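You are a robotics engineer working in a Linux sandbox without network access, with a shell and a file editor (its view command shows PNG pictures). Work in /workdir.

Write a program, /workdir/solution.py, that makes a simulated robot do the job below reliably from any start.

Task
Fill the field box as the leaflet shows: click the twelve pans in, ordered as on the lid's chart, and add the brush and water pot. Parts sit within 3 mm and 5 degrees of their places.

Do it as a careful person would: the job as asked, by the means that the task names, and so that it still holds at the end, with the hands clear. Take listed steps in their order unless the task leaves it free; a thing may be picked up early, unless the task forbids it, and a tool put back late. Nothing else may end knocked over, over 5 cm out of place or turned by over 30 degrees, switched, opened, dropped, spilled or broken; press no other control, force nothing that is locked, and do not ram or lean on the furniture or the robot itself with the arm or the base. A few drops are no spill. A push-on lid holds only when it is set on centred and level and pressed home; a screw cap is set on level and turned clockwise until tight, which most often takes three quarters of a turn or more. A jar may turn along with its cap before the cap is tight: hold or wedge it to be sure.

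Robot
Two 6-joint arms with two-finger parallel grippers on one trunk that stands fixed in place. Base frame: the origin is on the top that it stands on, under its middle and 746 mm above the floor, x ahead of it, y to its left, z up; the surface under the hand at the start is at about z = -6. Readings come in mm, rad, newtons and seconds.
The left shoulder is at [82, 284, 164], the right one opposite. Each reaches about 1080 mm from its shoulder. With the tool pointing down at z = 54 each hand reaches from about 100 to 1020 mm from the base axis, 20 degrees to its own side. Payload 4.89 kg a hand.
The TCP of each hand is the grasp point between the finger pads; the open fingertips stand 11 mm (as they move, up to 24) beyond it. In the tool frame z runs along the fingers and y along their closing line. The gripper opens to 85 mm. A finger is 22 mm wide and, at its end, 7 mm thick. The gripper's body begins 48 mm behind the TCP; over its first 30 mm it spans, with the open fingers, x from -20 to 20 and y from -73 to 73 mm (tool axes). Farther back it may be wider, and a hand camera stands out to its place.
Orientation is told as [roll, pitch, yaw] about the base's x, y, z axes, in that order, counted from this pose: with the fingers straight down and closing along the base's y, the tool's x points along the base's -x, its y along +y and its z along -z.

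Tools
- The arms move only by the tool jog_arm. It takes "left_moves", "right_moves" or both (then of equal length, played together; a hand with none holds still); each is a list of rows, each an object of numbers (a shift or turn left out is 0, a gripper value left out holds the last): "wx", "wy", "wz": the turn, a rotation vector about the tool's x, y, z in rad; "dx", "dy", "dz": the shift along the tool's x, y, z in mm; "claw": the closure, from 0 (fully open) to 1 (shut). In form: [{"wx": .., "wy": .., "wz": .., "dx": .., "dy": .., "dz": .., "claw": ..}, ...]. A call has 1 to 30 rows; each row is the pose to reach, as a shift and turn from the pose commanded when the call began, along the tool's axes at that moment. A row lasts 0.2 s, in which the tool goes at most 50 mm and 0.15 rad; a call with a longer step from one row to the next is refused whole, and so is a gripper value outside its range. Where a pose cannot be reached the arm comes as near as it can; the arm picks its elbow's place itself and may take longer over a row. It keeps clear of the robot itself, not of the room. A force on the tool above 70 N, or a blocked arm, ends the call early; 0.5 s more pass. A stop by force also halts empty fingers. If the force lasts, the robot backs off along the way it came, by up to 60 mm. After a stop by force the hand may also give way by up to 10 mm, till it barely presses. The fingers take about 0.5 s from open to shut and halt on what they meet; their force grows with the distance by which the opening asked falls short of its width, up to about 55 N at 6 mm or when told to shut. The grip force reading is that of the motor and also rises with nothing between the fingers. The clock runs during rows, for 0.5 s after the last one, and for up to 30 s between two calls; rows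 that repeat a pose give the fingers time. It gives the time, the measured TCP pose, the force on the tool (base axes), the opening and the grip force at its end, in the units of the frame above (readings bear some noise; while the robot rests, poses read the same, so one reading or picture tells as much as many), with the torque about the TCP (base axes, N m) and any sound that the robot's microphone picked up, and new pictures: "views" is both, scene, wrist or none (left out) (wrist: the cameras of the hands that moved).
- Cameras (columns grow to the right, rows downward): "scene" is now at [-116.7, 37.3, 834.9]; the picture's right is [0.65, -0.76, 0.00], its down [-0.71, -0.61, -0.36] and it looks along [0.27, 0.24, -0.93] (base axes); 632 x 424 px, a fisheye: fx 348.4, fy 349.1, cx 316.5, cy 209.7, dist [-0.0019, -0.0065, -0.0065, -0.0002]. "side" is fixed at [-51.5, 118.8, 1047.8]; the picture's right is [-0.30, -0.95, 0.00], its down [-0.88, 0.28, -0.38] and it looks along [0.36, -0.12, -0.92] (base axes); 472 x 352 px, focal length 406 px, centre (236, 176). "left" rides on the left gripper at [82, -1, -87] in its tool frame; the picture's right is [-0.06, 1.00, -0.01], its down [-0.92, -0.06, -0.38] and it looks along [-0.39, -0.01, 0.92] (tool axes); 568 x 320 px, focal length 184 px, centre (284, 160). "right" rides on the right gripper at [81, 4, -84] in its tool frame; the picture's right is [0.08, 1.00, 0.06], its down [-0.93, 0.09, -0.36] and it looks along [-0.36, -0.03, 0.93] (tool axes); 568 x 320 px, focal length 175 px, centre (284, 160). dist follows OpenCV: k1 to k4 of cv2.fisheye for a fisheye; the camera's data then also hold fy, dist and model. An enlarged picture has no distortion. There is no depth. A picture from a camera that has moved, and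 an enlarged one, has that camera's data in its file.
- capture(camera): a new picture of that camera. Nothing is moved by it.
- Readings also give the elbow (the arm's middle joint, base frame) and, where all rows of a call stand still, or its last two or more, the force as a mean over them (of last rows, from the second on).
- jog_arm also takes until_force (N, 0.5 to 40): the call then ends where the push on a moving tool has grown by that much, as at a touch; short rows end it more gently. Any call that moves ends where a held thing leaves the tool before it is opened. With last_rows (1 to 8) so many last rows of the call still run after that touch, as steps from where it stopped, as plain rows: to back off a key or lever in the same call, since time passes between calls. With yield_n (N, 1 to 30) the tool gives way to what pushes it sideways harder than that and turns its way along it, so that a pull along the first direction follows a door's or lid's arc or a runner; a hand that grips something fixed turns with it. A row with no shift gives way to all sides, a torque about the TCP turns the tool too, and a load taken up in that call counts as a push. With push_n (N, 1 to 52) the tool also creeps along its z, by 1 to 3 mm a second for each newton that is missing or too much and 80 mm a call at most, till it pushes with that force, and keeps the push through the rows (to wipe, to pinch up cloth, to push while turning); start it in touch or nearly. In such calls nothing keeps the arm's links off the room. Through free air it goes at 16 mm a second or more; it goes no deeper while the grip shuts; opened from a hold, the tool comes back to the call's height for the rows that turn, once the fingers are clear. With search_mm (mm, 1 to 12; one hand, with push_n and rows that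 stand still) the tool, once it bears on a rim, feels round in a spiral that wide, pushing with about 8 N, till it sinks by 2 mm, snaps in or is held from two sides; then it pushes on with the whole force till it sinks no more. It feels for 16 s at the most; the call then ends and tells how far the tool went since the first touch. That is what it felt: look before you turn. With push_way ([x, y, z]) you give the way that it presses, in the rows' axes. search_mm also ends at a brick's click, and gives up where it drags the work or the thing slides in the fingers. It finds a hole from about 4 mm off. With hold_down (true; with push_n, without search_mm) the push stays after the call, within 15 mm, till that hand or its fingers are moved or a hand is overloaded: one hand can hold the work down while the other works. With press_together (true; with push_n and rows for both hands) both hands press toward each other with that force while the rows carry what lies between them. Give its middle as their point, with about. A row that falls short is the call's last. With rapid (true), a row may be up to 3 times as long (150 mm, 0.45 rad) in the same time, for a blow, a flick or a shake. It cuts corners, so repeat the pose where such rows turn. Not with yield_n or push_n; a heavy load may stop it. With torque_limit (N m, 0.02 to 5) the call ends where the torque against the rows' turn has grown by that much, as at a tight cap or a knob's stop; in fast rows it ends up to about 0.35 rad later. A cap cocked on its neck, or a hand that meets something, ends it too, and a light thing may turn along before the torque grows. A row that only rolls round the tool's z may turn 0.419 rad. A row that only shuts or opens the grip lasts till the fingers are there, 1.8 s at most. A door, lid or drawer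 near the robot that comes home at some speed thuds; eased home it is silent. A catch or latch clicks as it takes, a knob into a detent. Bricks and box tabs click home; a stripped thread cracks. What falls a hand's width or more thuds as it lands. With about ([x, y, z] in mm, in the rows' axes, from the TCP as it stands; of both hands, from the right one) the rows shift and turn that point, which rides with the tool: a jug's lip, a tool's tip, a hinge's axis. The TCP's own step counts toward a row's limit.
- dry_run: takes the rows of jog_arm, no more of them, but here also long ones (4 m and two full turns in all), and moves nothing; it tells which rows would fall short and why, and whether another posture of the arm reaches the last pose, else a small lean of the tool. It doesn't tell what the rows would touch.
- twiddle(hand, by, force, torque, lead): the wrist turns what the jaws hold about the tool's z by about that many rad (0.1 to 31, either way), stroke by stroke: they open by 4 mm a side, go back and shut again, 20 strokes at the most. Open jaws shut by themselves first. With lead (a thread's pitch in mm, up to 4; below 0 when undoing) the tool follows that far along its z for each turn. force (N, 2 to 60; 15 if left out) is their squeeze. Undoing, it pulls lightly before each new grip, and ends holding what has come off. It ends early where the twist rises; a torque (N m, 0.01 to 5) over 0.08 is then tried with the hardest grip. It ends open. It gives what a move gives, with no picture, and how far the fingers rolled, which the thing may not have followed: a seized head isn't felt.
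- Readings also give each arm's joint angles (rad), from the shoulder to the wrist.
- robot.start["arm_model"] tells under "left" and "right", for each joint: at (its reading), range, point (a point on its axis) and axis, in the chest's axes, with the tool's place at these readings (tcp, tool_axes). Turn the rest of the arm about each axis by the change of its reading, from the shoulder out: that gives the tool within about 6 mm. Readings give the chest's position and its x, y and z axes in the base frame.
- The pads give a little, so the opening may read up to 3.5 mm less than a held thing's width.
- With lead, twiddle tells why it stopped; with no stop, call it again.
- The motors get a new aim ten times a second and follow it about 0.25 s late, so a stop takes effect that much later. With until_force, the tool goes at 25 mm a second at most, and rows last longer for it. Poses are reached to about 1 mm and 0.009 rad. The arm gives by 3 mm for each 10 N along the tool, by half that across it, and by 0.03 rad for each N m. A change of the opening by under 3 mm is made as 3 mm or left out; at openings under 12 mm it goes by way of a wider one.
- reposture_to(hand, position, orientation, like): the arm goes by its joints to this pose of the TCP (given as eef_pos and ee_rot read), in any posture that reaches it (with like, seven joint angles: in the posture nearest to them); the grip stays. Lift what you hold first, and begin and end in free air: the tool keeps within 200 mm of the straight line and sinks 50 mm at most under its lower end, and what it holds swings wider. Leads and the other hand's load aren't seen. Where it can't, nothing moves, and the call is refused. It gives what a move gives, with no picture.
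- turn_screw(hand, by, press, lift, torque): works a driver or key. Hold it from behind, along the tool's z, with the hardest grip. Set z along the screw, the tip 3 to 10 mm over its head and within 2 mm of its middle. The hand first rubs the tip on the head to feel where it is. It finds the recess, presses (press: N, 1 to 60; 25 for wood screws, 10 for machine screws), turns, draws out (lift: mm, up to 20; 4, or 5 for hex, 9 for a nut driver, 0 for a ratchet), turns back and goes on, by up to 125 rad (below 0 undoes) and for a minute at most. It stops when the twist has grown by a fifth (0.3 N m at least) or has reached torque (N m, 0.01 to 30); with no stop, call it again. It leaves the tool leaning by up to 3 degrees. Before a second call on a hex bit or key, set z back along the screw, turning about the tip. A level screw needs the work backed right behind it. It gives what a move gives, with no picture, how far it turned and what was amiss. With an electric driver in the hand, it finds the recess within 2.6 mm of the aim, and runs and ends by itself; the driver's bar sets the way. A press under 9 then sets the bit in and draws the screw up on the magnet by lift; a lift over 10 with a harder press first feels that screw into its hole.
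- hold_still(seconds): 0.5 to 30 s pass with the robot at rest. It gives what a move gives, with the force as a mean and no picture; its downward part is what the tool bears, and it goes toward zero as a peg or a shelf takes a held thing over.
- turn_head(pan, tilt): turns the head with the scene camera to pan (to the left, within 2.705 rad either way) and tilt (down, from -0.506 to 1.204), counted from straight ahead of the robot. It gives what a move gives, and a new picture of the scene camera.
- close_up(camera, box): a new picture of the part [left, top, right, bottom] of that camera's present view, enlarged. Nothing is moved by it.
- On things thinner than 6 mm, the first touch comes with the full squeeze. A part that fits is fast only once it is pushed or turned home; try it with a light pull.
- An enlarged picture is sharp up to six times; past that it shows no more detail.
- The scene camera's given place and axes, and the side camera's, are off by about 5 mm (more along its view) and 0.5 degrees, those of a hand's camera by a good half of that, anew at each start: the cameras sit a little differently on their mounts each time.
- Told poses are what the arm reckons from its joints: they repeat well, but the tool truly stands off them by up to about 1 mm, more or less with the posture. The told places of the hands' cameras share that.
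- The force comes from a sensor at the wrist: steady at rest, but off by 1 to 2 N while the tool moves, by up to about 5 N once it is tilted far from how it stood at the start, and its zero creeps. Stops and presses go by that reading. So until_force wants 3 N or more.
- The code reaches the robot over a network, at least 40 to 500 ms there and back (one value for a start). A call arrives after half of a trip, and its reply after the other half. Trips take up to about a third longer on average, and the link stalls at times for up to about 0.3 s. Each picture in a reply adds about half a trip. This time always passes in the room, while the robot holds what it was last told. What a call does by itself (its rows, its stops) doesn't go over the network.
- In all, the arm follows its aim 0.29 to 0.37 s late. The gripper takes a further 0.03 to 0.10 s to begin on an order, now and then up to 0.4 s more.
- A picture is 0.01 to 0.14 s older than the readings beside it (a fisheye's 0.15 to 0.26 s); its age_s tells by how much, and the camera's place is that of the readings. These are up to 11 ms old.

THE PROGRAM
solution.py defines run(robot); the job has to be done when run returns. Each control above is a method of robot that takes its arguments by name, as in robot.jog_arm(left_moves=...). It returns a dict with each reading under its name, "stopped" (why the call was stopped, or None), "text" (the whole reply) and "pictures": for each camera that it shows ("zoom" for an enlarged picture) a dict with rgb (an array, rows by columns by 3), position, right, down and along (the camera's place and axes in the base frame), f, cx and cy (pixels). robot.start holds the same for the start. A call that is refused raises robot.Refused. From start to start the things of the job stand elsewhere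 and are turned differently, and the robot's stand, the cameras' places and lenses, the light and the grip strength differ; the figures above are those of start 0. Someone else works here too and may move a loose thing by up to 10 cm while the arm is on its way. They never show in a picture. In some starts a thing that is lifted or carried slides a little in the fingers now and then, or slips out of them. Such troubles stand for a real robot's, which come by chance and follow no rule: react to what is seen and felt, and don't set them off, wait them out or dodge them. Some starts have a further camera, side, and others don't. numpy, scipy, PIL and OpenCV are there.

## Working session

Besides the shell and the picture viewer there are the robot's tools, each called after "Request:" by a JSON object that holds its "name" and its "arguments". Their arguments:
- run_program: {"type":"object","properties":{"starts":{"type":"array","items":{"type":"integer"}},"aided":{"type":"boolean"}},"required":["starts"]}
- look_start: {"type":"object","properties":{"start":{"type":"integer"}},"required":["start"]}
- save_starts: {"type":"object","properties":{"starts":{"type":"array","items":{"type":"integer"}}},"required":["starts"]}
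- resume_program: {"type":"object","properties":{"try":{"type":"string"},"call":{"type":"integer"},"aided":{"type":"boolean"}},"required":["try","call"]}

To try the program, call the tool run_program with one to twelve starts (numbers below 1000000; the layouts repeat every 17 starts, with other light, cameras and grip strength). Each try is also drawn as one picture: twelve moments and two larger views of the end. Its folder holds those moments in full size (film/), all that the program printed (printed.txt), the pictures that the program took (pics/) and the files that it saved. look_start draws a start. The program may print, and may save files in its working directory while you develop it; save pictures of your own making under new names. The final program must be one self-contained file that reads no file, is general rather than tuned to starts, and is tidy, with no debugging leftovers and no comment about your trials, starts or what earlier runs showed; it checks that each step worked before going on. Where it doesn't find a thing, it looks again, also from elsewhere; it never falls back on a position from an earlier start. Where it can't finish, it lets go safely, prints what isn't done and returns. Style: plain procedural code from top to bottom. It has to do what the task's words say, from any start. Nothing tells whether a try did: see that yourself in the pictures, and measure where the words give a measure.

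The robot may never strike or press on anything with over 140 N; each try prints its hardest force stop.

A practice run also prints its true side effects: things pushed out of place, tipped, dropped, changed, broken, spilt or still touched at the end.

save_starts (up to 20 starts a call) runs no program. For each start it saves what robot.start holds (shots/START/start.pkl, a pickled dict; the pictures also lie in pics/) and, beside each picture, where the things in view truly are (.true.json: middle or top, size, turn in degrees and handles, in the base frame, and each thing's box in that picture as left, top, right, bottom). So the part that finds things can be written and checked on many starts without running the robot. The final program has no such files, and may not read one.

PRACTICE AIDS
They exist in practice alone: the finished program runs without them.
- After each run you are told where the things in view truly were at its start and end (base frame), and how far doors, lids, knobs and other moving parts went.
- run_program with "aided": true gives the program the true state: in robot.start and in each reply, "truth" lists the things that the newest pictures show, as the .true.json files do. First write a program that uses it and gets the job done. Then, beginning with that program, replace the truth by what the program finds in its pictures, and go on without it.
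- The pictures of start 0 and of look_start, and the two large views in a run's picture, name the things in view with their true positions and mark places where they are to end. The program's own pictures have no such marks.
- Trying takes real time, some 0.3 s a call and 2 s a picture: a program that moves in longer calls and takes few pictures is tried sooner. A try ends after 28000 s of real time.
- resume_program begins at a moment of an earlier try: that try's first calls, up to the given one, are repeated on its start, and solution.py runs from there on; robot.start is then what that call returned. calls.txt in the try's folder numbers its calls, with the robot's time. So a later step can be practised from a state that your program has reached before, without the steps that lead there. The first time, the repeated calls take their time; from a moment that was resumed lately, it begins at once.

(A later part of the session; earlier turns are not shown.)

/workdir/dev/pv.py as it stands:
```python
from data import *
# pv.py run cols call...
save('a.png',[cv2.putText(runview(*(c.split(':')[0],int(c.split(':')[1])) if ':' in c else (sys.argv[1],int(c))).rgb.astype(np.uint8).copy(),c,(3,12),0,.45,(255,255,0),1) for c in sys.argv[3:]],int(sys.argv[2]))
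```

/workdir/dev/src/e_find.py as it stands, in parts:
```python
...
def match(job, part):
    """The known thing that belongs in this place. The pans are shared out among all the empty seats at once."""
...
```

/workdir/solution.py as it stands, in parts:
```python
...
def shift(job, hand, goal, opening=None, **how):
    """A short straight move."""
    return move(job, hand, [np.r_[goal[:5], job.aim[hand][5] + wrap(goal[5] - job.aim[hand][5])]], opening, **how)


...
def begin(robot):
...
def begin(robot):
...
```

```bash
cd /workdir; cat > dev/lg.sh <<'E'
# lg.sh run from to
awk -v a=$2 -v b=$3 '/^[0-9]/{n=$1} n>=a && n<=b' /workdir/runs/$1/log.txt | grep -v '^      ' | grep -v ' dry ' | grep -v 'map_room' | sed 's/(view[0-9]*, view[0-9]*, view.*view[0-9]*)/(scene)/; s/ of the / /; s/ row//; s/0\.000/0/g; s/^\([0-9]* approach\).*->/\1/; s/^\([0-9]* inspect\).*->/\1/; s/  */ /g' | cut -c1-${4:-150}
E
grep -h 'LOST\|LANDED' runs/017*/log.txt | cut -c1-230; for s in 2 5; do echo == $s; sh dev/lg.sh 017_start$s 0 90 | grep -v sight_box; done; grep -A14 -m1 notice runs/017_start2/log.txt | cut -c1-120;
```

```text
== 2
13 find_box -> None [296.0 -88.0 0.0 -1.571 0.940] (12.4s)
26 jog left [294.1, -84.2, 24.6] [0.3, -0.5, 1.5] 0.0 touch
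26 lower left [293.6 -83.7 8.2 0 0 1.582] 2 -> 16.44 
27 calibrate left -> True [293.7 -94.0 1.1 -1.559 0.855][-1.1 -0.4 -1.8 0.005 -0.002 -0.004] 
42 jog right [298.8, -92.4, 24.4] [-0.4, 0.2, 1.4] 0.0 touch
42 lower right [298.5 -92.9 12.3 0 0 1.572] 2 -> 12.11 
43 calibrate right -> True [298.5 -101.9 0.8 -1.570 0.756][1.7 -3.3 2.9 -0.001 0.003 0.004] 
53 follow_box (scene) -> True [298.5 -101.9 0.8 -1.570 0.756] 
53 notice (view46) 3 
53 > fill_in pan 1 back
61 follow_box (scene) -> True [298.5 -101.9 0.8 -1.570 0.756] 
61 notice (view54) 3 
65 notice (view65) 1 
68 notice (view68) 1 
75 notice (view75) 0
78 notice (view78) 0
84 notice (view84) 1 
87 notice (view87) 1 
== 5
13 find_box -> None [242.0 136.0 0.0 -1.518 1.000] (12.4s)
16 follow_box (view16) 0 -> True [250.0 136.0 0.0 -1.518 1.000] 
26 jog left [245.2, 148.2, 20.9] [0.3, -0.2, 0.9] 0.0 touch
26 lower left [244.9 147.9 3.0 0 0 1.655] 2 -> 17.89 
27 calibrate left -> True [245.9 135.6 -2.5 -1.486 1.029][-1.0 -3.0 -5.8 0.001 0.002 -0.001] 
39 calibrate right -> False [253.9 134.9 -2.5 -1.493 1.031]None 
49 find_box -> None [244.0 136.0 -8.7 -1.518 1.060] (13.1s)
59 follow_box (view59) 0 -> True [251.5 126.7 -8.7 -1.490 0.966] 
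59 calibrate right -> False [249.5 126.7 -8.7 -1.490 0.967]None 
69 find_box -> None [244.0 136.0 -8.7 -1.518 1.060] (12.7s)
79 calibrate right -> False [254.2 137.1 -8.7 -1.493 1.067]None 
89 find_box -> None [244.0 136.0 -8.7 -1.518 1.060] (13.7s)
53 notice (view46) 3 
      brush[346.9 244.5 5.2 0.000 0.000 2.461] ERR travel [4.1 -11.9 -8.8] -4 tilt 15 
      pot[62.0 -107.0 24.2 0.000 0.000 0.000] ERR steel  [-9.0 2.0 -0.7] 59 tilt 0 
      pot[279.0 -191.0 24.2 0.000 0.000 0.000] ERR steel  [208.0 -82.0 -0.7] 59 tilt 0
53 > fill_in  pan 1 of the back row
61 map_room  (view54, view55, view56, view57, view58, view59, view60, view61) -> None [517.0 -98.0 -3.8](([520.0 514.0 -
61 follow_box  (view54, view55, view56, view57, view58, view59, view60, view61) -> True [298.5 -101.9 0.8 -1.570 0.756] 
61 notice (view54) 3 
      brush[346.7 244.4 5.2 0.000 0.000 2.461] ERR travel [3.8 -12.0 -8.8] -4 tilt 15 
      pot[62.0 -107.0 24.2 0.000 0.000 0.000] ERR steel  [-9.0 2.0 -0.7] 59 tilt 0 
      pot[279.0 -191.0 24.2 0.000 0.000 0.000] ERR steel  [208.0 -82.0 -0.7] 59 tilt 0
65 notice (view65) 1 
      brush[355.7 249.8 5.2 0.000 0.000 2.513] ERR travel [12.3 -7.2 -8.8] -1 tilt 15
68 notice (view68) 1 
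      brush[332.9 266.7 5.2 0.000 0.000 5.655] ERR travel [14.3 -8.2 -8.8] 179 tilt 15
```

```bash
cd /workdir && for s in 1 3 4; do echo == $s; n=$(grep '> fill_in' runs/017_start$s/log.txt | tail -1 | cut -d' ' -f1); sh dev/lg.sh 017_start$s $n 9999 | sed -n '4,34p'; done
```

```text
== 1
518 > fill_in brush
520 approach grip(left, 3.14, 0) True 
525 notice (view525) 1 
525 fit brush (view523, view525) moved [4.5 0.1 5.3 -0 -0.055 -0.025] q 0.81 ERR travel [-0.3 0.3 -1.6] -0 tilt 124
525 inspect brush[350.3 244.8 10.4 0 -0.055 0.499] ERR travel [-0.3 0.3 -1.6] -0 tilt 124 
527 approach grip(left, 3.14, 0) True 
529 lower left [356.3 248.1 32.5 0 0.055 -2.643] 4 -> -0.97 
531 pick_up brush brush[351.9 248.0 5.1 0 0 0.524] ERR travel [1.1 3.9 -62.9] 1 tilt 124 -> True 
535 sight_box left 3.14 83.30 -> view535 [315.9 6.3 1.9 -1.476 0.981] 
536 fit brush (view536) moved [5.3 -0.4 -6.9 -0 -0.254 0.005] q 0.97 ERR travel [0.1 -3.9 -4.1] 1 tilt 124
536 measure_held -> True [2.5 -0.1 -27.7 0.003 -0.257 -3.138] 
536 > set_down 
539 jog left [199.9, 10.2, 22.7] [-0.7, 0.0, 1.6] 11.6 touch
539 lower left [200.0 10.5 21.8 0.004 -0.257 1.566] 3 -> 0.87 
541 set_down -> None 
541 put_in brush -> False 
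543 approach grip(left, 3.14, 0) True 
548 notice (view548) 1 
548 fit brush (view546, view548) moved [0.6 -0.3 -3.2 0 -0.002 -0.021] q 0.78 ERR travel [-0.8 0.1 -1.0] -1 tilt 131
548 inspect brush[200.6 22.9 1.9 0 -0.002 4.692] ERR travel [-0.8 0.1 -1.0] -1 tilt 131 
550 approach grip(left, 3.14, 0) True 
552 lower left [200.5 14.9 23.6 0 0.002 1.550] 4 -> 0.05 
554 pick_up brush brush[199.9 19.6 -3.5 0.001 -0.004 -1.573] ERR travel [-0.1 -3.2 -61.4] 1 tilt 129 -> True 
557 sight_box left 3.14 84.22 -> view557 [315.9 6.1 1.9 -1.477 0.981] 
558 fit brush (view558) moved [3.7 -0.4 -7.7 -0 -0.195 0.002] q 1.00 ERR travel [0.1 -3.5 -4.3] 0 tilt 129
558 measure_held -> True [4.7 0.5 -29.4 -0 -0.188 -3.137] 
558 > set_down 
562 lower left [200.4 9.9 23.7 0.001 -0.188 1.566] 3 -> 1.04 
564 set_down -> None 
564 put_in brush -> False 
566 approach grip(left, 3.14, 0) True 
== 3
595 > fill_in pan 2 front
599 approach grip(right, 3.14, 0) True 
604 notice (view604) 1 
604 fit pan (view602, view604) moved [1.3 0.1 2.4 0.001 -0.006 0.001] q 1.00 ERR leaf g [0.1 0.5 0.2] -0 tilt 0
604 inspect pan[296.2 -179.5 12.6 0 0 2.861]#7:0.02/0.33 ERR leaf g [0.2 0.5 0.2] -0 tilt 0 
606 approach grip(right, 3.14, 0) True 
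608 lower right [292.3 -178.4 30.6 0 0 -0.281] 4 -> -0.03 
611 pick_up pan 2 front pan[299.0 -184.6 8.7 0 0 2.857]#7:0.01/0.35 ERR buff p [-76.0 -47.6 2.3] 27 tilt 0 -> False 
614 approach grip(right, 0.00, 0) True 
619 notice (view619) 0
619 inspect None 
619 pick_up pan 2 front pan[296.2 -179.5 12.6 0 0 2.861]#7:0.02/0.33 ERR buff p [-78.8 -42.5 6.2] 27 tilt 0 -> False 
630 follow_box (scene) -> True [215.1 105.6 1.3 -1.659 1.040] 
630 notice (view623) 7 
633 approach grip(right, 0.00, 0) True 
638 notice (view638) 1 
638 fit pan (view636, view638) moved [-1.2 -0.0 2.2 0.010 0.002 0.003] q 1.00 ERR leaf g [0.5 0.3 -0.0] 1 tilt 0
638 inspect pan[199.5 -184.7 12.4 0 0 2.925]#7:0.03/0.33 ERR leaf g [0.5 0.3 -0.1] 1 tilt 0 
640 approach grip(right, 0.00, 0) True 
642 lower right [203.4 -185.5 30.4 0 0 2.925] 4 -> -0.35 
644 pick_up pan 2 front pan[200.7 -189.7 8.7 0 0 2.918]#7:0.02/0.35 ERR leaf g [1.7 -6.7 -58.7] -1 tilt 0 -> True 
647 sight_box right 3.14 79.18 -> view647 [214.9 105.5 1.7 -1.653 1.039] 
648 fit pan (view648) moved [-0.0 -1.9 1.3 0.001 -0.009 0.014] q 1.00 ERR leaf g [-0.6 -0.3 0.3] -0 tilt 1
648 measure_held -> True [3.6 -0.2 -16.5 0.006 -0.009 0.011] 
651 jog right [185.7, 142.8, 34.6] [-1.1, 0.0, 0.8] 31.5 touch
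651 lower right [186.0 141.3 25.7 -0.006 0.009 1.477] 1.50 -> 8.94 
652 jog right [185.8, 142.8, 34.5] [-0.7, -1.4, 5.0] 31.5 
653 jog right [185.8, 142.8, 34.5] [-1.0, -3.1, 10.1] 31.5 
654 jog right [185.9, 142.9, 34.4] [-2.9, -3.3, 16.8] 31.5 
655 press_home pan 2 front [186.0 141.3 29.7 -0.006 0.009 1.477] -> False 
659 sight_box right 3.13 77.92 -> view659 [215.0 105.6 1.7 -1.653 1.039] 
== 4
262 > fill_in pan 4 back
266 approach grip(right, 3.14, 0) True 
271 notice (view271) 2 
271 fit pan (view269, view271) moved [1.1 0.1 2.3 0 -0.011 0.001] q 1.00 ERR magent [0.9 0.4 5.7] -0 tilt 0
271 inspect pan[318.9 -288.6 21.1 0 0 2.732]#2:0.05/0.35 ERR magent [0.9 0.4 5.7] -0 tilt 0 
273 approach grip(right, 3.14, 0) True 
275 lower right [322.6 -290.2 39.2 0 0 -0.410] 4 -> -0.86 
276 jog right [324.1, -293.0, 39.6] [-0.9, 0.7, 4.8] 0.0 
278 pick_up pan 4 back pan[320.1 -289.1 17.3 0 0 2.742]#2:0.07/0.32 ERR magent [2.1 0.9 2.0] 0 tilt 0 -> False 
281 approach grip(right, 0.00, 0) True 
286 notice (view286) 2 
286 fit pan (view284, view286) moved [-1.1 -0.1 2.3 0.007 0.010 0.004] q 1.00 ERR magent [-0.2 0.3 5.6] -0 tilt 0
286 inspect pan[317.7 -289.7 21.0 0 0 2.739]#2:0.04/0.36 ERR magent [-0.3 0.3 5.6] -0 tilt 0 
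288 approach grip(right, 0.00, 0) True 
290 lower right [314.1 -288.1 39.1 0 0 2.739] 4 -> -0.85 
291 jog right [315.2, -291.1, 39.8] [-1.1, 0.2, 5.4] 0.0 
293 pick_up pan 4 back pan[318.9 -288.6 21.1 0 0 2.732]#2:0.05/0.35 ERR magent [0.9 1.4 5.7] -0 tilt 0 -> False 
295 approach grip(right, 4.71, 0) False 
300 notice (view300) 2 
300 fit pan (view298, view300) moved [-0.0 1.5 2.9 0.003 0.007 0] q 1.00 ERR magent [0.4 0.2 6.2] -0 tilt 0
300 inspect pan[318.4 -289.8 21.5 0 0 2.739]#2:0.09/0.33 ERR magent [0.4 0.2 6.2] -0 tilt 0 
302 approach grip(right, 4.71, 0) False 
304 lower right [318.4 -289.8 40.3 0 0 1.169] 4 -> -0.12 
307 pick_up pan 4 back pan[317.7 -289.7 21.0 0 0 2.739]#2:0.04/0.36 ERR magent [-2.3 1.3 5.6] -0 tilt 0 -> False 
310 approach grip(right, 1.57, 0) False 
315 notice (view315) 2 
315 fit pan (view313, view315) moved [0.1 -1.0 2.1 0.005 0.005 -0] q 1.00 ERR magent [1.0 0.1 5.3] -0 tilt 0
315 inspect pan[321.0 -290.9 20.7 0 0 2.734]#2:0.04/0.34 ERR magent [1.0 0.1 5.3] -0 tilt 0 
317 approach grip(right, 1.57, 0) False 
319 lower right [321.0 -290.9 39.5 0 0 -1.978] 4 -> -0.21 
320 jog right [321.9, -293.6, 39.6] [-0.6, 0.0, 0.8] 0.0 STOP stopped in 4 (right hand): the held thing left the tool; the commanded pose is now the m
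```

```bash
cd /workdir && grep -H 'calibrate' runs/017*/log.txt | cut -c10-150; echo; sh dev/lg.sh 017_start2 13 43 | grep sight;sh dev/lg.sh 017_start5 13 39 | grep sight; echo; grep -n -B8 -A3 'STOP.*force' runs/017_start4/log.txt | cut -c1-170; echo;  sh dev/lg.sh 017_start3 659 1200 | grep -v 'approach\|notice\|lower\|inspect\|fit' | head -50
```

```text
start0/log.txt:27 calibrate  left -> True [295.5 89.5 -0.7 -1.748 0.933][1.8 0.6 -2.0 0.003 -0.001 -0.001] 
start0/log.txt:43 calibrate  right -> True [295.4 89.4 -0.4 -1.745 0.932][-1.5 2.3 2.3 -0.001 -0.002 -0.004] 
start1/log.txt:27 calibrate  left -> True [314.2 9.6 1.9 -1.471 0.981][-0.6 -0.9 1.3 0.001 0.000 0.001] 
start1/log.txt:43 calibrate  right -> True [314.5 9.4 2.0 -1.468 0.981][1.0 -2.5 1.7 0.000 -0.004 0.004] 
start2/log.txt:27 calibrate  left -> True [293.7 -94.0 1.1 -1.559 0.855][-1.1 -0.4 -1.8 0.005 -0.002 -0.004] 
start2/log.txt:43 calibrate  right -> True [298.5 -101.9 0.8 -1.570 0.756][1.7 -3.3 2.9 -0.001 0.003 0.004] 
start3/log.txt:27 calibrate  left -> True [223.4 92.0 1.3 -1.693 1.040][-0.0 3.6 -0.9 0.001 0.002 -0.003] 
start3/log.txt:43 calibrate  right -> True [223.2 92.0 1.7 -1.687 1.039][-0.6 0.6 7.0 0.001 0.001 -0.001] 
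start4/log.txt:27 calibrate  left -> True [282.9 -57.2 5.1 -1.341 1.031][0.6 0.4 -2.0 0.009 -0.000 -0.008] 
start4/log.txt:43 calibrate  right -> True [283.6 -56.5 10.3 -1.347 1.033][-0.8 4.0 -4.2 0.004 -0.004 0.002] 
start5/log.txt:27 calibrate  left -> True [245.9 135.6 -2.5 -1.486 1.029][-1.0 -3.0 -5.8 0.001 0.002 -0.001] 
start5/log.txt:39 calibrate  right -> False [253.9 134.9 -2.5 -1.493 1.031]None 
start5/log.txt:59 calibrate  right -> False [249.5 126.7 -8.7 -1.490 0.967]None 
start5/log.txt:79 calibrate  right -> False [254.2 137.1 -8.7 -1.493 1.067]None 
start5/log.txt:103 calibrate  right -> True [240.2 126.2 -2.3 -1.486 0.925][-3.6 1.6 3.2 -0.002 0.001 -0.003] 

16 sight_box left 1.57 230 85 -> view16 [296.2 -91.6 0.0 -1.562 0.855] 
19 sight_box left 0 100 85 -> view19 [295.4 -96.1 0.0 -1.563 0.855] 
23 sight_box left 3.14 100 85 -> view23 [292.0 -92.2 0.0 -1.561 0.855] 
32 sight_box right 1.57 230 85 -> view32 [294.3 -97.3 1.1 -1.567 0.864] 
35 sight_box right 0 100 85 -> view35 [295.8 -104.6 1.1 -1.567 0.770] 
39 sight_box right 3.14 100 85 -> view39 [301.4 -103.5 1.1 -1.567 0.772] 
16 sight_box left 1.57 230 85 -> view16 [250.2 136.1 0.0 -1.488 1.009] 
19 sight_box left 0 100 85 -> view19 [246.6 132.8 0.0 -1.488 0.994] 
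23 sight_box left 3.14 100 85 -> view23 [245.4 138.3 0.0 -1.488 0.995] 
32 sight_box right 1.57 230 85 -> view32 [242.4 138.8 -2.5 -1.490 1.038] 
35 sight_box right 0 100 85 -> view35 [248.8 138.6 -2.5 -1.490 1.043] 
39 sight_box right 3.14 100 85 -> view39 [253.9 134.9 -2.5 -1.493 1.031] 

316-461 approach  pan 4 of the back row pan[329.1 -291.9 20.4 0.000 0.000 2.741]#2:0.06/0.34 ERR magent [0.1 -0.9 5.1] 0 tilt 0 -> grip(right, 0.00, -0.60) False  
317-466 notice (view466) 2 
318-      pan[280.4 -262.8 18.2 0.000 0.000 0.178]#6:0.06/0.40 ERR turquo [0.4 0.2 2.9] 0 tilt 0 
319-      pan[331.4 -291.2 19.2 0.000 0.000 2.738]#2:0.20/0.33 ERR magent [2.4 -0.2 3.9] -0 tilt 0
320-466    fit pan (view464, view466) moved [-1.5 -0.0 1.2 0.000 0.005 0.001] q 0.97  ERR magent [3.8 -0.7 5.0] -0 tilt 0
321-466 inspect  right pan[329.1 -291.9 20.4 0.000 0.000 2.741]#2:0.06/0.34 ERR magent [0.1 -0.9 5.1] 0 tilt 0 -> pan[332.8 -291.7 20.4 0.000 0.000 2.739]#2:0.20/0.33 ERR
322-468 approach  pan 4 of the back row pan[332.8 -291.7 20.4 0.000 0.000 2.739]#2:0.20/0.33 ERR magent [3.8 -0.7 5.0] -0 tilt 0 -> grip(right, 0.00, 0.30) False  
323-470 lower  right [329.9 -290.5 40.1 0.000 0.300 2.739] 4 -> 0.59  
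324:471    jog right [330.9, -289.9, 42.2] [-1.6, 0.3, 2.4] 0.0  STOP stopped in row 2 (right hand): the force on the tool passed its limit at 71 N (the readings are from
325-473 pick_up  pan 4 of the back row pan[329.1 -291.9 20.4 0.000 0.000 2.741]#2:0.06/0.34 ERR magent [3.1 -1.9 5.1] 0 tilt 0 -> False  

659 sight_box right 3.13 77.92 -> view659 [215.0 105.6 1.7 -1.653 1.039] 
660 measure_held -> True [3.7 -0.0 -16.8 0.009 -0.006 0.012] 
663 jog right [186.1, 141.0, 31.6] [0.2, -0.3, 1.0] 31.5 touch
664 jog right [186.2, 141.0, 31.5] [-0.6, -1.6, 5.8] 31.5 
665 jog right [186.3, 141.0, 31.5] [-0.7, -3.1, 10.6] 31.5 
666 jog right [186.4, 141.1, 31.4] [-1.5, -4.7, 15.7] 31.5 
667 jog right [186.4, 141.1, 31.4] [-2.3, -6.3, 20.7] 31.5 
668 jog right [186.5, 141.0, 31.4] [-3.0, -8.5, 26.2] 31.5 
669 jog right [186.5, 141.0, 31.3] [-3.9, -9.9, 30.8] 31.5 
670 jog right [186.5, 141.0, 31.3] [-4.2, -11.9, 36.4] 31.5 
671 jog right [186.6, 141.0, 31.3] [-4.7, -13.6, 40.8] 31.5 
672 jog right [186.6, 141.0, 31.2] [-5.2, -15.4, 46.3] 31.5 
673 jog right [186.6, 140.9, 31.2] [-5.9, -16.9, 50.9] 31.5 
674 jog right [186.6, 140.9, 31.2] [-7.1, -18.8, 55.9] 31.5 
675 jog right [186.6, 141.1, 31.2] [-4.9, -12.7, 41.1] 31.5 
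675 press_home pan 2 front [186.2 141.3 30.0 -0.009 0.006 1.477] -> False 
676 > set_down 
679 jog right [280.2, -143.7, 30.1] [0.4, -0.5, 0.6] 31.3 touch
681 set_down -> None 
681 put_in pan 2 front -> False 
694 pick_up pan 2 front pan[280.4 -140.1 13.3 -0.003 -0.004 1.573]#7:0.03/0.33 ERR leaf g [-0.5 -1.0 -54.1] 0 tilt 0 -> True 
697 sight_box right 3.14 79.97 -> view697 [215.1 105.8 1.7 -1.655 1.039] 
698 measure_held -> True [3.7 -0.3 -17.8 0.002 0.001 -0.002] 
701 jog right [186.9, 141.2, 32.3] [0.1, -0.3, 1.1] 31.3 touch
702 jog right [186.9, 141.2, 32.3] [-0.5, -1.6, 5.3] 31.3 
703 jog right [186.9, 141.3, 32.2] [-1.3, -3.5, 10.3] 31.3 
704 jog right [186.8, 141.4, 32.2] [-2.0, -5.2, 15.4] 31.3 
705 jog right [186.8, 141.4, 32.2] [-2.9, -6.9, 20.4] 31.3 
706 jog right [186.8, 141.4, 32.1] [-3.5, -8.7, 25.5] 31.3 
707 jog right [186.8, 141.4, 32.1] [-4.4, -10.2, 30.6] 31.3 
708 jog right [186.8, 141.3, 32.1] [-4.9, -12.0, 35.3] 31.3 
709 jog right [186.8, 141.3, 32.0] [-5.6, -13.7, 40.0] 31.3 
710 jog right [186.8, 141.3, 32.0] [-6.4, -15.1, 45.2] 31.3 
711 jog right [186.8, 141.3, 32.0] [-7.1, -16.8, 50.1] 31.3 
712 jog right [186.8, 141.3, 31.9] [-7.2, -18.4, 55.6] 31.3 
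713 jog right [186.9, 141.4, 32.0] [-5.3, -12.8, 40.3] 31.3 
713 press_home pan 2 front [186.4 141.4 30.9 -0.002 -0.001 1.488] -> False 
717 sight_box right 3.14 79.18 -> view717 [215.0 106.0 1.7 -1.655 1.039] 
718 measure_held -> True [3.4 0.1 -17.3 0.003 -0.001 0.001] 
721 jog right [187.0, 141.5, 32.5] [0.2, -0.2, 0.6] 31.3 touch
722 jog right [187.0, 141.5, 32.5] [-0.3, -1.4, 5.5] 31.3 
723 jog right [187.0, 141.6, 32.4] [-1.3, -3.1, 10.4] 31.3 
724 jog right [186.9, 141.6, 32.4] [-1.9, -5.0, 15.5] 31.3 
725 jog right [186.9, 141.6, 32.4] [-2.6, -6.3, 20.6] 31.3 
726 jog right [186.9, 141.6, 32.3] [-3.5, -8.1, 25.3] 31.3 
727 jog right [186.9, 141.6, 32.3] [-4.3, -9.6, 30.4] 31.3 
728 jog right [186.9, 141.6, 32.3] [-5.1, -11.4, 35.3] 31.3 
729 jog right [186.9, 141.6, 32.2] [-5.5, -12.8, 40.1] 31.3 
730 jog right [186.9, 141.6, 32.2] [-6.7, -14.7, 45.5] 31.3 
731 jog right [186.9, 141.6, 32.2] [-7.5, -16.4, 50.3] 31.3 
```

```bash
cd /workdir && cat > dev/press.py <<'E'
import re,sys,glob
for f in sorted(glob.glob('/workdir/runs/'+sys.argv[1]+'/log.txt')):
    print(f.split('/')[-2]); J=[]; out=[]
    for l in open(f):
        m=re.match(r'(\d+)    jog (\w+) (\[.*?\]) (\[.*?\]) (\S+) (.*)',l)
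        if m: J.append((m[2],eval(m[3]),eval(m[4]),m[6]))
        if 'measure_held' in l: J=[]
        m=re.match(r'(\d+) press_home  (.*?) \[(.*?)\] -> (\w+)',l)
        if m and J:
            g=list(map(float,m[3].split()))
            out.append(f"{m[1]} {m[2].replace('pan ','').replace(' of the ','')[:2]}{J[0][0][0].upper()} xy{J[0][1][0]-g[0]:.1f},{J[0][1][1]-g[1]:.1f} h{J[0][1][2]-g[2]:.1f}>{J[-1][1][2]-g[2]:.1f} F{max(j[2][2] for j in J):.0f}{'' if m[4]=='True' else ' FAIL'}")
    print('   '+' | '.join(out))
E
python3 dev/press.py '017*'; sh dev/lg.sh 017_start3 735 1200 | grep -v 'approach\|notice\|lower\|inspect\|fit' | grep -B3 -A6 'SNAP\|POP\|THUD' | head -30; cd dev; python3 pv.py 017_start3 2 697 698 017_start1:536 017_start1:558 017_start5:39 017_start2:16
```

```text
017_start0
   132 1bR xy1.1,-0.6 h0.8>-0.1 F12 | 162 2bR xy0.7,-1.3 h1.2>0.1 F14 | 218 4bL xy0.1,0.6 h2.2>1.0 F16 | 247 3bL xy0.1,0.7 h4.4>3.2 F9 | 318 5bL xy-0.2,0.8 h2.4>1.1 F10 | 352 6bR xy-0.6,-1.4 h1.6>0.2 F19 | 381 1fR xy0.7,0.1 h1.2>0.1 F8 | 457 2fL xy-0.7,0.2 h2.5>0.8 F10 | 486 4fL xy-1.2,0.2 h2.0>0.7 F11 | 535 3fL xy-0.9,0.7 h0.9>0.9 F-1 | 566 5fR xy-1.6,-1.2 h1.6>0.6 F8 | 653 6fL xy-1.5,-0.5 h2.0>1.0 F10 | 680 brL xy-1.5,-0.7 h-1.6>-1.6 F2 | 715 waR xy-1.7,-1.9 h5.1>1.7 F18
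017_start1
   75 1bR xy-0.4,-0.2 h0.3>0.3 F-2 | 102 2bR xy0.2,-0.4 h0.4>0.4 F-1 | 147 4bR xy0.5,-0.5 h0.6>0.6 F-1 | 174 3bR xy0.7,0.0 h-0.1>-0.1 F1 | 245 5bL xy-1.1,-0.1 h1.0>1.0 F-1 | 272 6bL xy-1.0,-0.5 h1.2>1.2 F0 | 348 1fR xy0.3,-0.5 h0.6>0.6 F-2 | 378 2fL xy0.7,-0.6 h1.0>1.0 F-1 | 407 4fR xy1.1,-0.3 h0.6>0.6 F2 | 434 3fR xy1.4,-0.4 h0.5>0.5 F-1 | 485 5fL xy-0.3,-0.5 h1.4>1.4 F-1 | 512 6fL xy-0.1,-0.5 h1.2>1.2 F2
017_start2
   
017_start3
   84 1bR xy-0.3,0.0 h1.8>0.4 F48 | 122 2bR xy-0.2,-0.4 h1.7>1.4 F56 FAIL | 141 2bR xy0.1,-0.2 h1.4>0.2 F47 | 180 4bL xy-0.4,-1.3 h1.1>-0.1 F51 | 222 3bR xy-0.9,1.2 h3.7>1.5 F54 FAIL | 243 3bR xy-1.3,1.1 h3.5>1.7 F57 FAIL | 282 3bR xy-1.2,-0.2 h3.2>1.6 F56 FAIL | 302 3bR xy-1.2,-0.1 h1.7>1.5 F56 FAIL | 341 3bR xy-0.7,0.0 h3.3>1.3 F55 FAIL | 361 3bR xy-0.7,0.7 h1.9>1.7 F55 FAIL | 399 3bR xy-0.3,0.9 h1.6>1.3 F56 FAIL | 419 3bR xy-0.4,0.5 h2.0>1.7 F55 FAIL | 457 3bR xy-0.8,0.8 h1.9>0.3 F53 | 498 5bL xy-1.2,0.1 h1.1>-0.1 F55 | 537 6bR xy-0.2,-0.1 h1.5>1.1 F53 FAIL | 556 6bR xy0.0,0.1 h3.0>0.3 F46 | 589 1fL xy0.2,0.3 h1.1>-0.3 F20 | 655 2fR xy-0.3,1.5 h4.9>4.7 F17 FAIL | 675 2fR xy-0.1,-0.3 h1.6>1.2 F56 FAIL | 713 2fR xy0.5,-0.2 h1.4>1.1 F56 FAIL | 733 2fR xy0.3,-0.4 h2.1>1.8 F55 FAIL | 771 2fR xy0.3,-0.5 h1.7>1.3 F56 FAIL | 791 2fR xy0.4,-0.4 h1.7>1.3 F56 FAIL | 829 2fR xy0.4,-0.6 h1.7>1.4 F55 FAIL | 849 2fR xy0.7,0.1 h1.9>1.6 F53 FAIL | 888 2fR xy0.9,-0.4 h1.8>0.6 F57 FAIL
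017_start4
   143 1bL xy-1.5,0.5 h1.3>0.1 F26 | 256 2bL xy0.6,-0.2 h1.9>0.8 F24
017_start5
   
885 jog right [189.2, 143.8, 31.3] [-6.5, -12.2, 47.0] 31.3 
886 jog right [189.2, 143.7, 31.2] [-7.1, -13.7, 51.7] 31.3 
887 jog right [189.2, 143.7, 31.2] [-8.0, -15.5, 56.7] 31.3 
888 jog right [189.0, 143.6, 30.5] [-4.7, -11.9, 37.8] 31.3 SNAP 
888 press_home pan 2 front [188.0 143.7 29.9 -0.007 0.002 1.475] -> False 
889 jog right [188.4, 143.0, 69.4] [-1.5, -1.0, -8.3] 31.3 
891 jog right [218.3, 118.5, 79.7] [0.0, -0.4, -8.1] 31.3 
892 follow_box (view892) 0 -> False [216.4 107.4 1.7 -1.667 1.039] 
894 jog right [218.0, 118.5, 231.4] [-0.2, -1.1, -8.4] 31.3 
895 follow_box (view895) -> False [216.4 107.4 1.7 -1.667 1.039] 
--
926 jog right [280.0, -203.3, 44.6] [-0.6, -1.0, -6.4] 31.3 touch
927 jog right [279.9, -204.0, 78.0] [-0.1, -0.8, -8.1] 31.3 
929 jog right [260.1, -123.5, 78.2] [-0.4, -0.8, -7.9] 31.3 
930 jog right [260.1, -123.8, 74.1] [-0.2, -0.6, 0.1] 31.3 POP touch
934 jog right [280.7, -223.4, 45.8] [0.3, -1.1, 1.0] 31.3 touch
938 jog right [240.1, -123.4, 50.9] [0.2, -0.6, 1.0] 31.3 touch
942 jog right [400.3, -224.2, 42.1] [-0.7, -0.9, 2.4] 31.3 touch
946 jog right [220.4, -124.2, 50.9] [-0.8, -0.6, 1.2] 31.3 touch
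950 jog right [400.6, -244.2, 49.6] [-0.1, -0.8, 3.6] 31.3 touch
954 jog right [420.3, -224.1, 39.1] [0.2, -0.7, 1.7] 31.3 touch
```

View /workdir/dev/a.png

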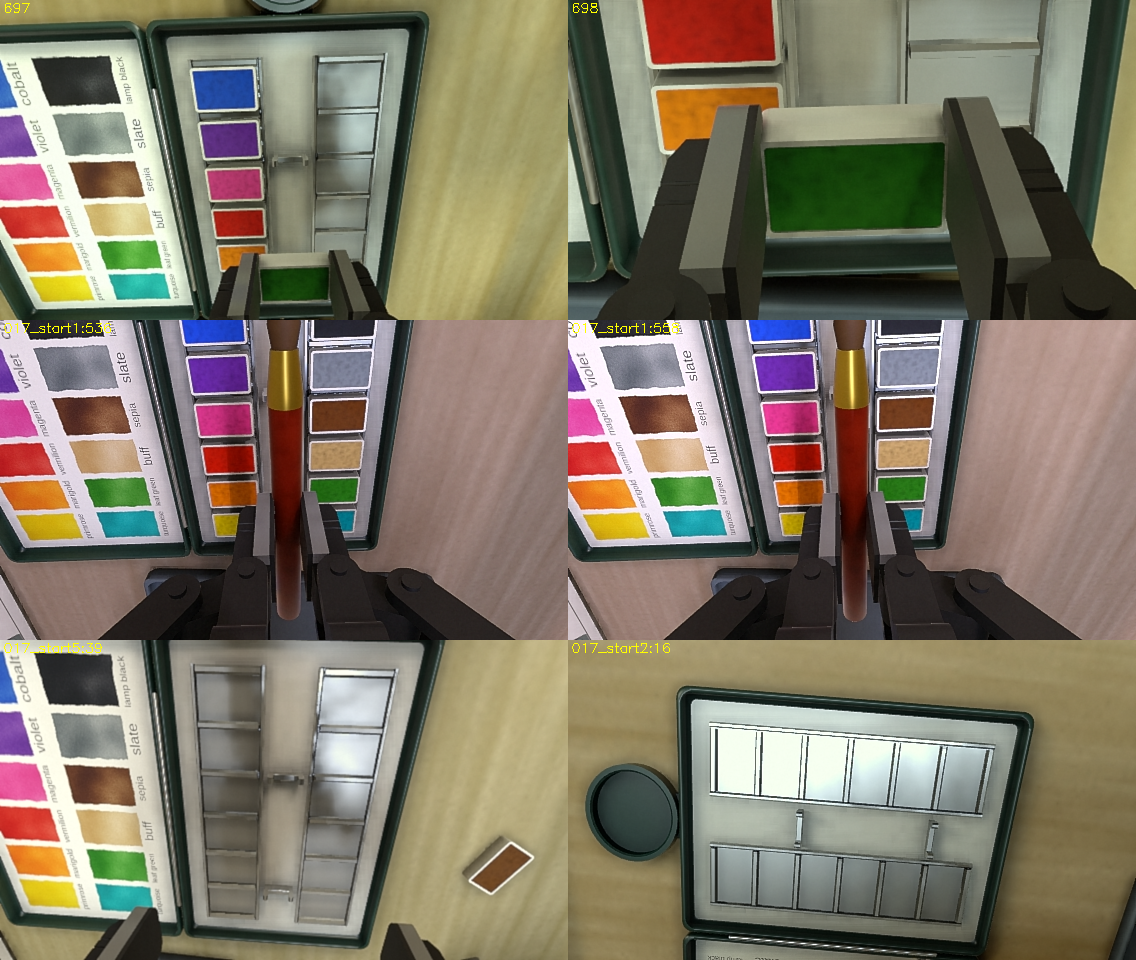

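```bash
cd /workdir; sh dev/lg.sh 017_start3 578 590 | grep 'jog\|press'; sh dev/lg.sh 017_start3 166 180 | grep 'jog\|press' | tail -5; sed -n '698,702p' runs/017_start3/calls.txt
cd dev; cat > e5.py <<'E'

def run(robot):
    job=begin(robot); h='right'; job.aim[h][5]=1.488; f0=np.array([0.1,-0.3,0.0])
    for i in range(13):
        f=np.array(job.reading[h+'_wrist_force'])-f0
        if f[2]>60 or job.heard: break
        g=job.aim[h]+np.r_[f[:2]/6,-2.2,0,0,0]
        shift(job,h,g,settle=0); r=job.reading
        print(r[h+'_eef_pos'],r[h+'_ee_rot'],r[h+'_wrist_force'],r[h+'_ft_torque'],np.round(job.aim[h][:3],1),job.heard)
E
cat src/*.py e5.py > ../solution.py
```

```text
585 jog left [190.1, 172.4, 31.3] [-0.1, -0.2, 1.1] 31.3 touch
586 jog left [190.3, 172.3, 31.2] [-2.0, 1.8, 11.4] 31.3 
587 jog left [190.2, 172.2, 31.3] [-1.1, 0.8, 5.3] 31.3 
588 jog left [189.6, 172.6, 29.9] [-8.1, 3.4, 19.9] 31.3 SNAP 
589 jog left [189.6, 172.6, 29.9] [-4.3, 0.2, 3.4] 31.3 
589 press_home pan 1 front [189.9 172.1 30.2 -0.005 -0.003 -1.660] -> True 
177 jog left [253.3, 79.3, 31.5] [-7.7, 8.1, 41.4] 31.3 
178 jog left [253.3, 79.4, 31.5] [-8.7, 9.3, 47.2] 31.3 
179 jog left [252.6, 79.7, 30.6] [-11.8, 10.8, 51.1] 31.3 SNAP 
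180 jog left [252.6, 79.7, 30.6] [-9.5, 9.1, 47.6] 31.3 
180 press_home pan 4 back [253.4 80.9 30.7 -0.003 0.009 -1.687] -> True 
698 920.1 s close_up
699 921.2 s jog_arm
700 922.8 s jog_arm
701 926.1 s jog_arm
702 927.0 s jog_arm
```

Request:
{"name": "resume_program", "arguments": {"try": "017_start3", "call": 701}}

```text
start 3: the program ran to its end; ended at 935 s after 11 calls; force stops 0; side effects: field leaf green is still touched; picture: runs/018_start3/film.png
truly, at the start (base frame, mm): field box middle [220.0, 65.0, 6.0], turned -97.0 degrees; travel brush middle [156.0, 273.0, 16.0], turned -23.0 degrees; steel water pot middle [147.0, -198.0, 20.0], turned -97.0 degrees; primrose paint pan middle [375.0, -79.0, 1.0], turned 7.0 degrees; marigold paint pan middle [235.0, -171.0, 7.0], turned 21.0 degrees; vermilion paint pan middle [299.0, -98.0, 7.0], turned 98.0 degrees; magenta paint pan middle [278.0, 278.0, 8.0], turned 56.0 degrees; violet paint pan middle [334.0, 246.0, 8.0], turned -104.0 degrees; cobalt paint pan middle [220.0, -101.0, 7.0], turned 4.0 degrees; turquoise paint pan middle [45.0, 98.0, 1.0], turned 91.0 degrees; leaf green paint pan middle [296.0, -180.0, 7.0], turned 164.0 degrees; buff paint pan middle [375.0, -137.0, 1.0], turned -43.0 degrees; sepia paint pan middle [431.0, 234.0, 1.0], turned -39.0 degrees; slate paint pan middle [339.0, 286.0, 8.0], turned -65.0 degrees; lamp black paint pan middle [260.0, 470.0, 1.0], turned -124.0 degrees; field box leaflet middle [552.0, 34.0, 128.0], turned -101.0 degrees
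truly, at the end (base frame, mm): field box middle [213.0, 79.0, 6.0], turned -95.0 degrees; travel brush middle [156.0, 273.0, 16.0], turned -23.0 degrees; steel water pot middle [147.0, -198.0, 20.0], turned -97.0 degrees; primrose paint pan middle [252.0, 164.0, 8.0], turned 85.0 degrees; marigold paint pan middle [250.0, 140.0, 8.0], turned 85.0 degrees; vermilion paint pan middle [248.0, 115.0, 8.0], turned -95.0 degrees; magenta paint pan middle [246.0, 91.0, 8.0], turned -95.0 degrees; violet paint pan middle [243.0, 66.0, 8.0], turned 86.0 degrees; cobalt paint pan middle [241.0, 42.0, 8.0], turned 85.0 degrees; turquoise paint pan middle [189.0, 170.0, 8.0], turned 85.0 degrees; leaf green paint pan middle [187.0, 145.0, 8.0], turned 85.0 degrees; buff paint pan middle [375.0, -137.0, 1.0], turned -43.0 degrees; sepia paint pan middle [431.0, 234.0, 1.0], turned -39.0 degrees; slate paint pan middle [339.0, 286.0, 8.0], turned -65.0 degrees; lamp black paint pan middle [260.0, 470.0, 1.0], turned -124.0 degrees; field box lid middle [348.0, 94.0, 0.0], turned to 180.0 degrees (shut 0.0, open 180.0)
truly, parts that move: field box lid turns from 0 (shut) to 180 (open) degrees: 180 at the start, 180 to 180 on the way, 180 at the end
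[186.6, 141.2, 32.4] [-0.003, -0.007, 1.491] [-0.4, -1.6, 5.2] [0.06, 0.07, -0.01] [186.6 141.2  30.2] 
[186.6, 141.3, 32.3] [-0.003, -0.007, 1.491] [-1.3, -3.4, 10.5] [0.07, 0.06, 0.0] [186.5 141.   28. ] 
[186.6, 141.2, 32.3] [-0.004, -0.01, 1.491] [-1.8, -2.3, 14.4] [0.04, 0.08, 0.0] [186.3 140.5  25.8] 
[186.4, 141.3, 32.2] [-0.007, -0.012, 1.49] [-0.4, -3.9, 19.2] [0.08, 0.04, -0.01] [186.  140.1  23.6] 
[186.3, 141.2, 32.2] [-0.007, -0.016, 1.49] [-0.9, -3.3, 25.8] [0.11, 0.05, 0.0] [185.9 139.5  21.4] 
[186.3, 141.2, 32.1] [-0.007, -0.018, 1.49] [-1.4, -4.5, 30.6] [0.09, 0.07, -0.02] [185.7 139.   19.2] 
[186.4, 141.0, 32.0] [-0.007, -0.021, 1.49] [-1.6, -2.4, 34.8] [0.14, 0.05, 0.0] [185.5 138.3  17. ] 
[186.4, 141.0, 32.0] [-0.009, -0.023, 1.491] [-2.1, -3.3, 39.8] [0.15, 0.07, -0.01] [185.2 141.   32. ] 
[186.4, 140.4, 31.1] [-0.007, -0.019, 1.49] [-0.4, -1.7, 42.1] [-0.01, 0.11, -0.02] [184.8 140.5  29.8] snap
```

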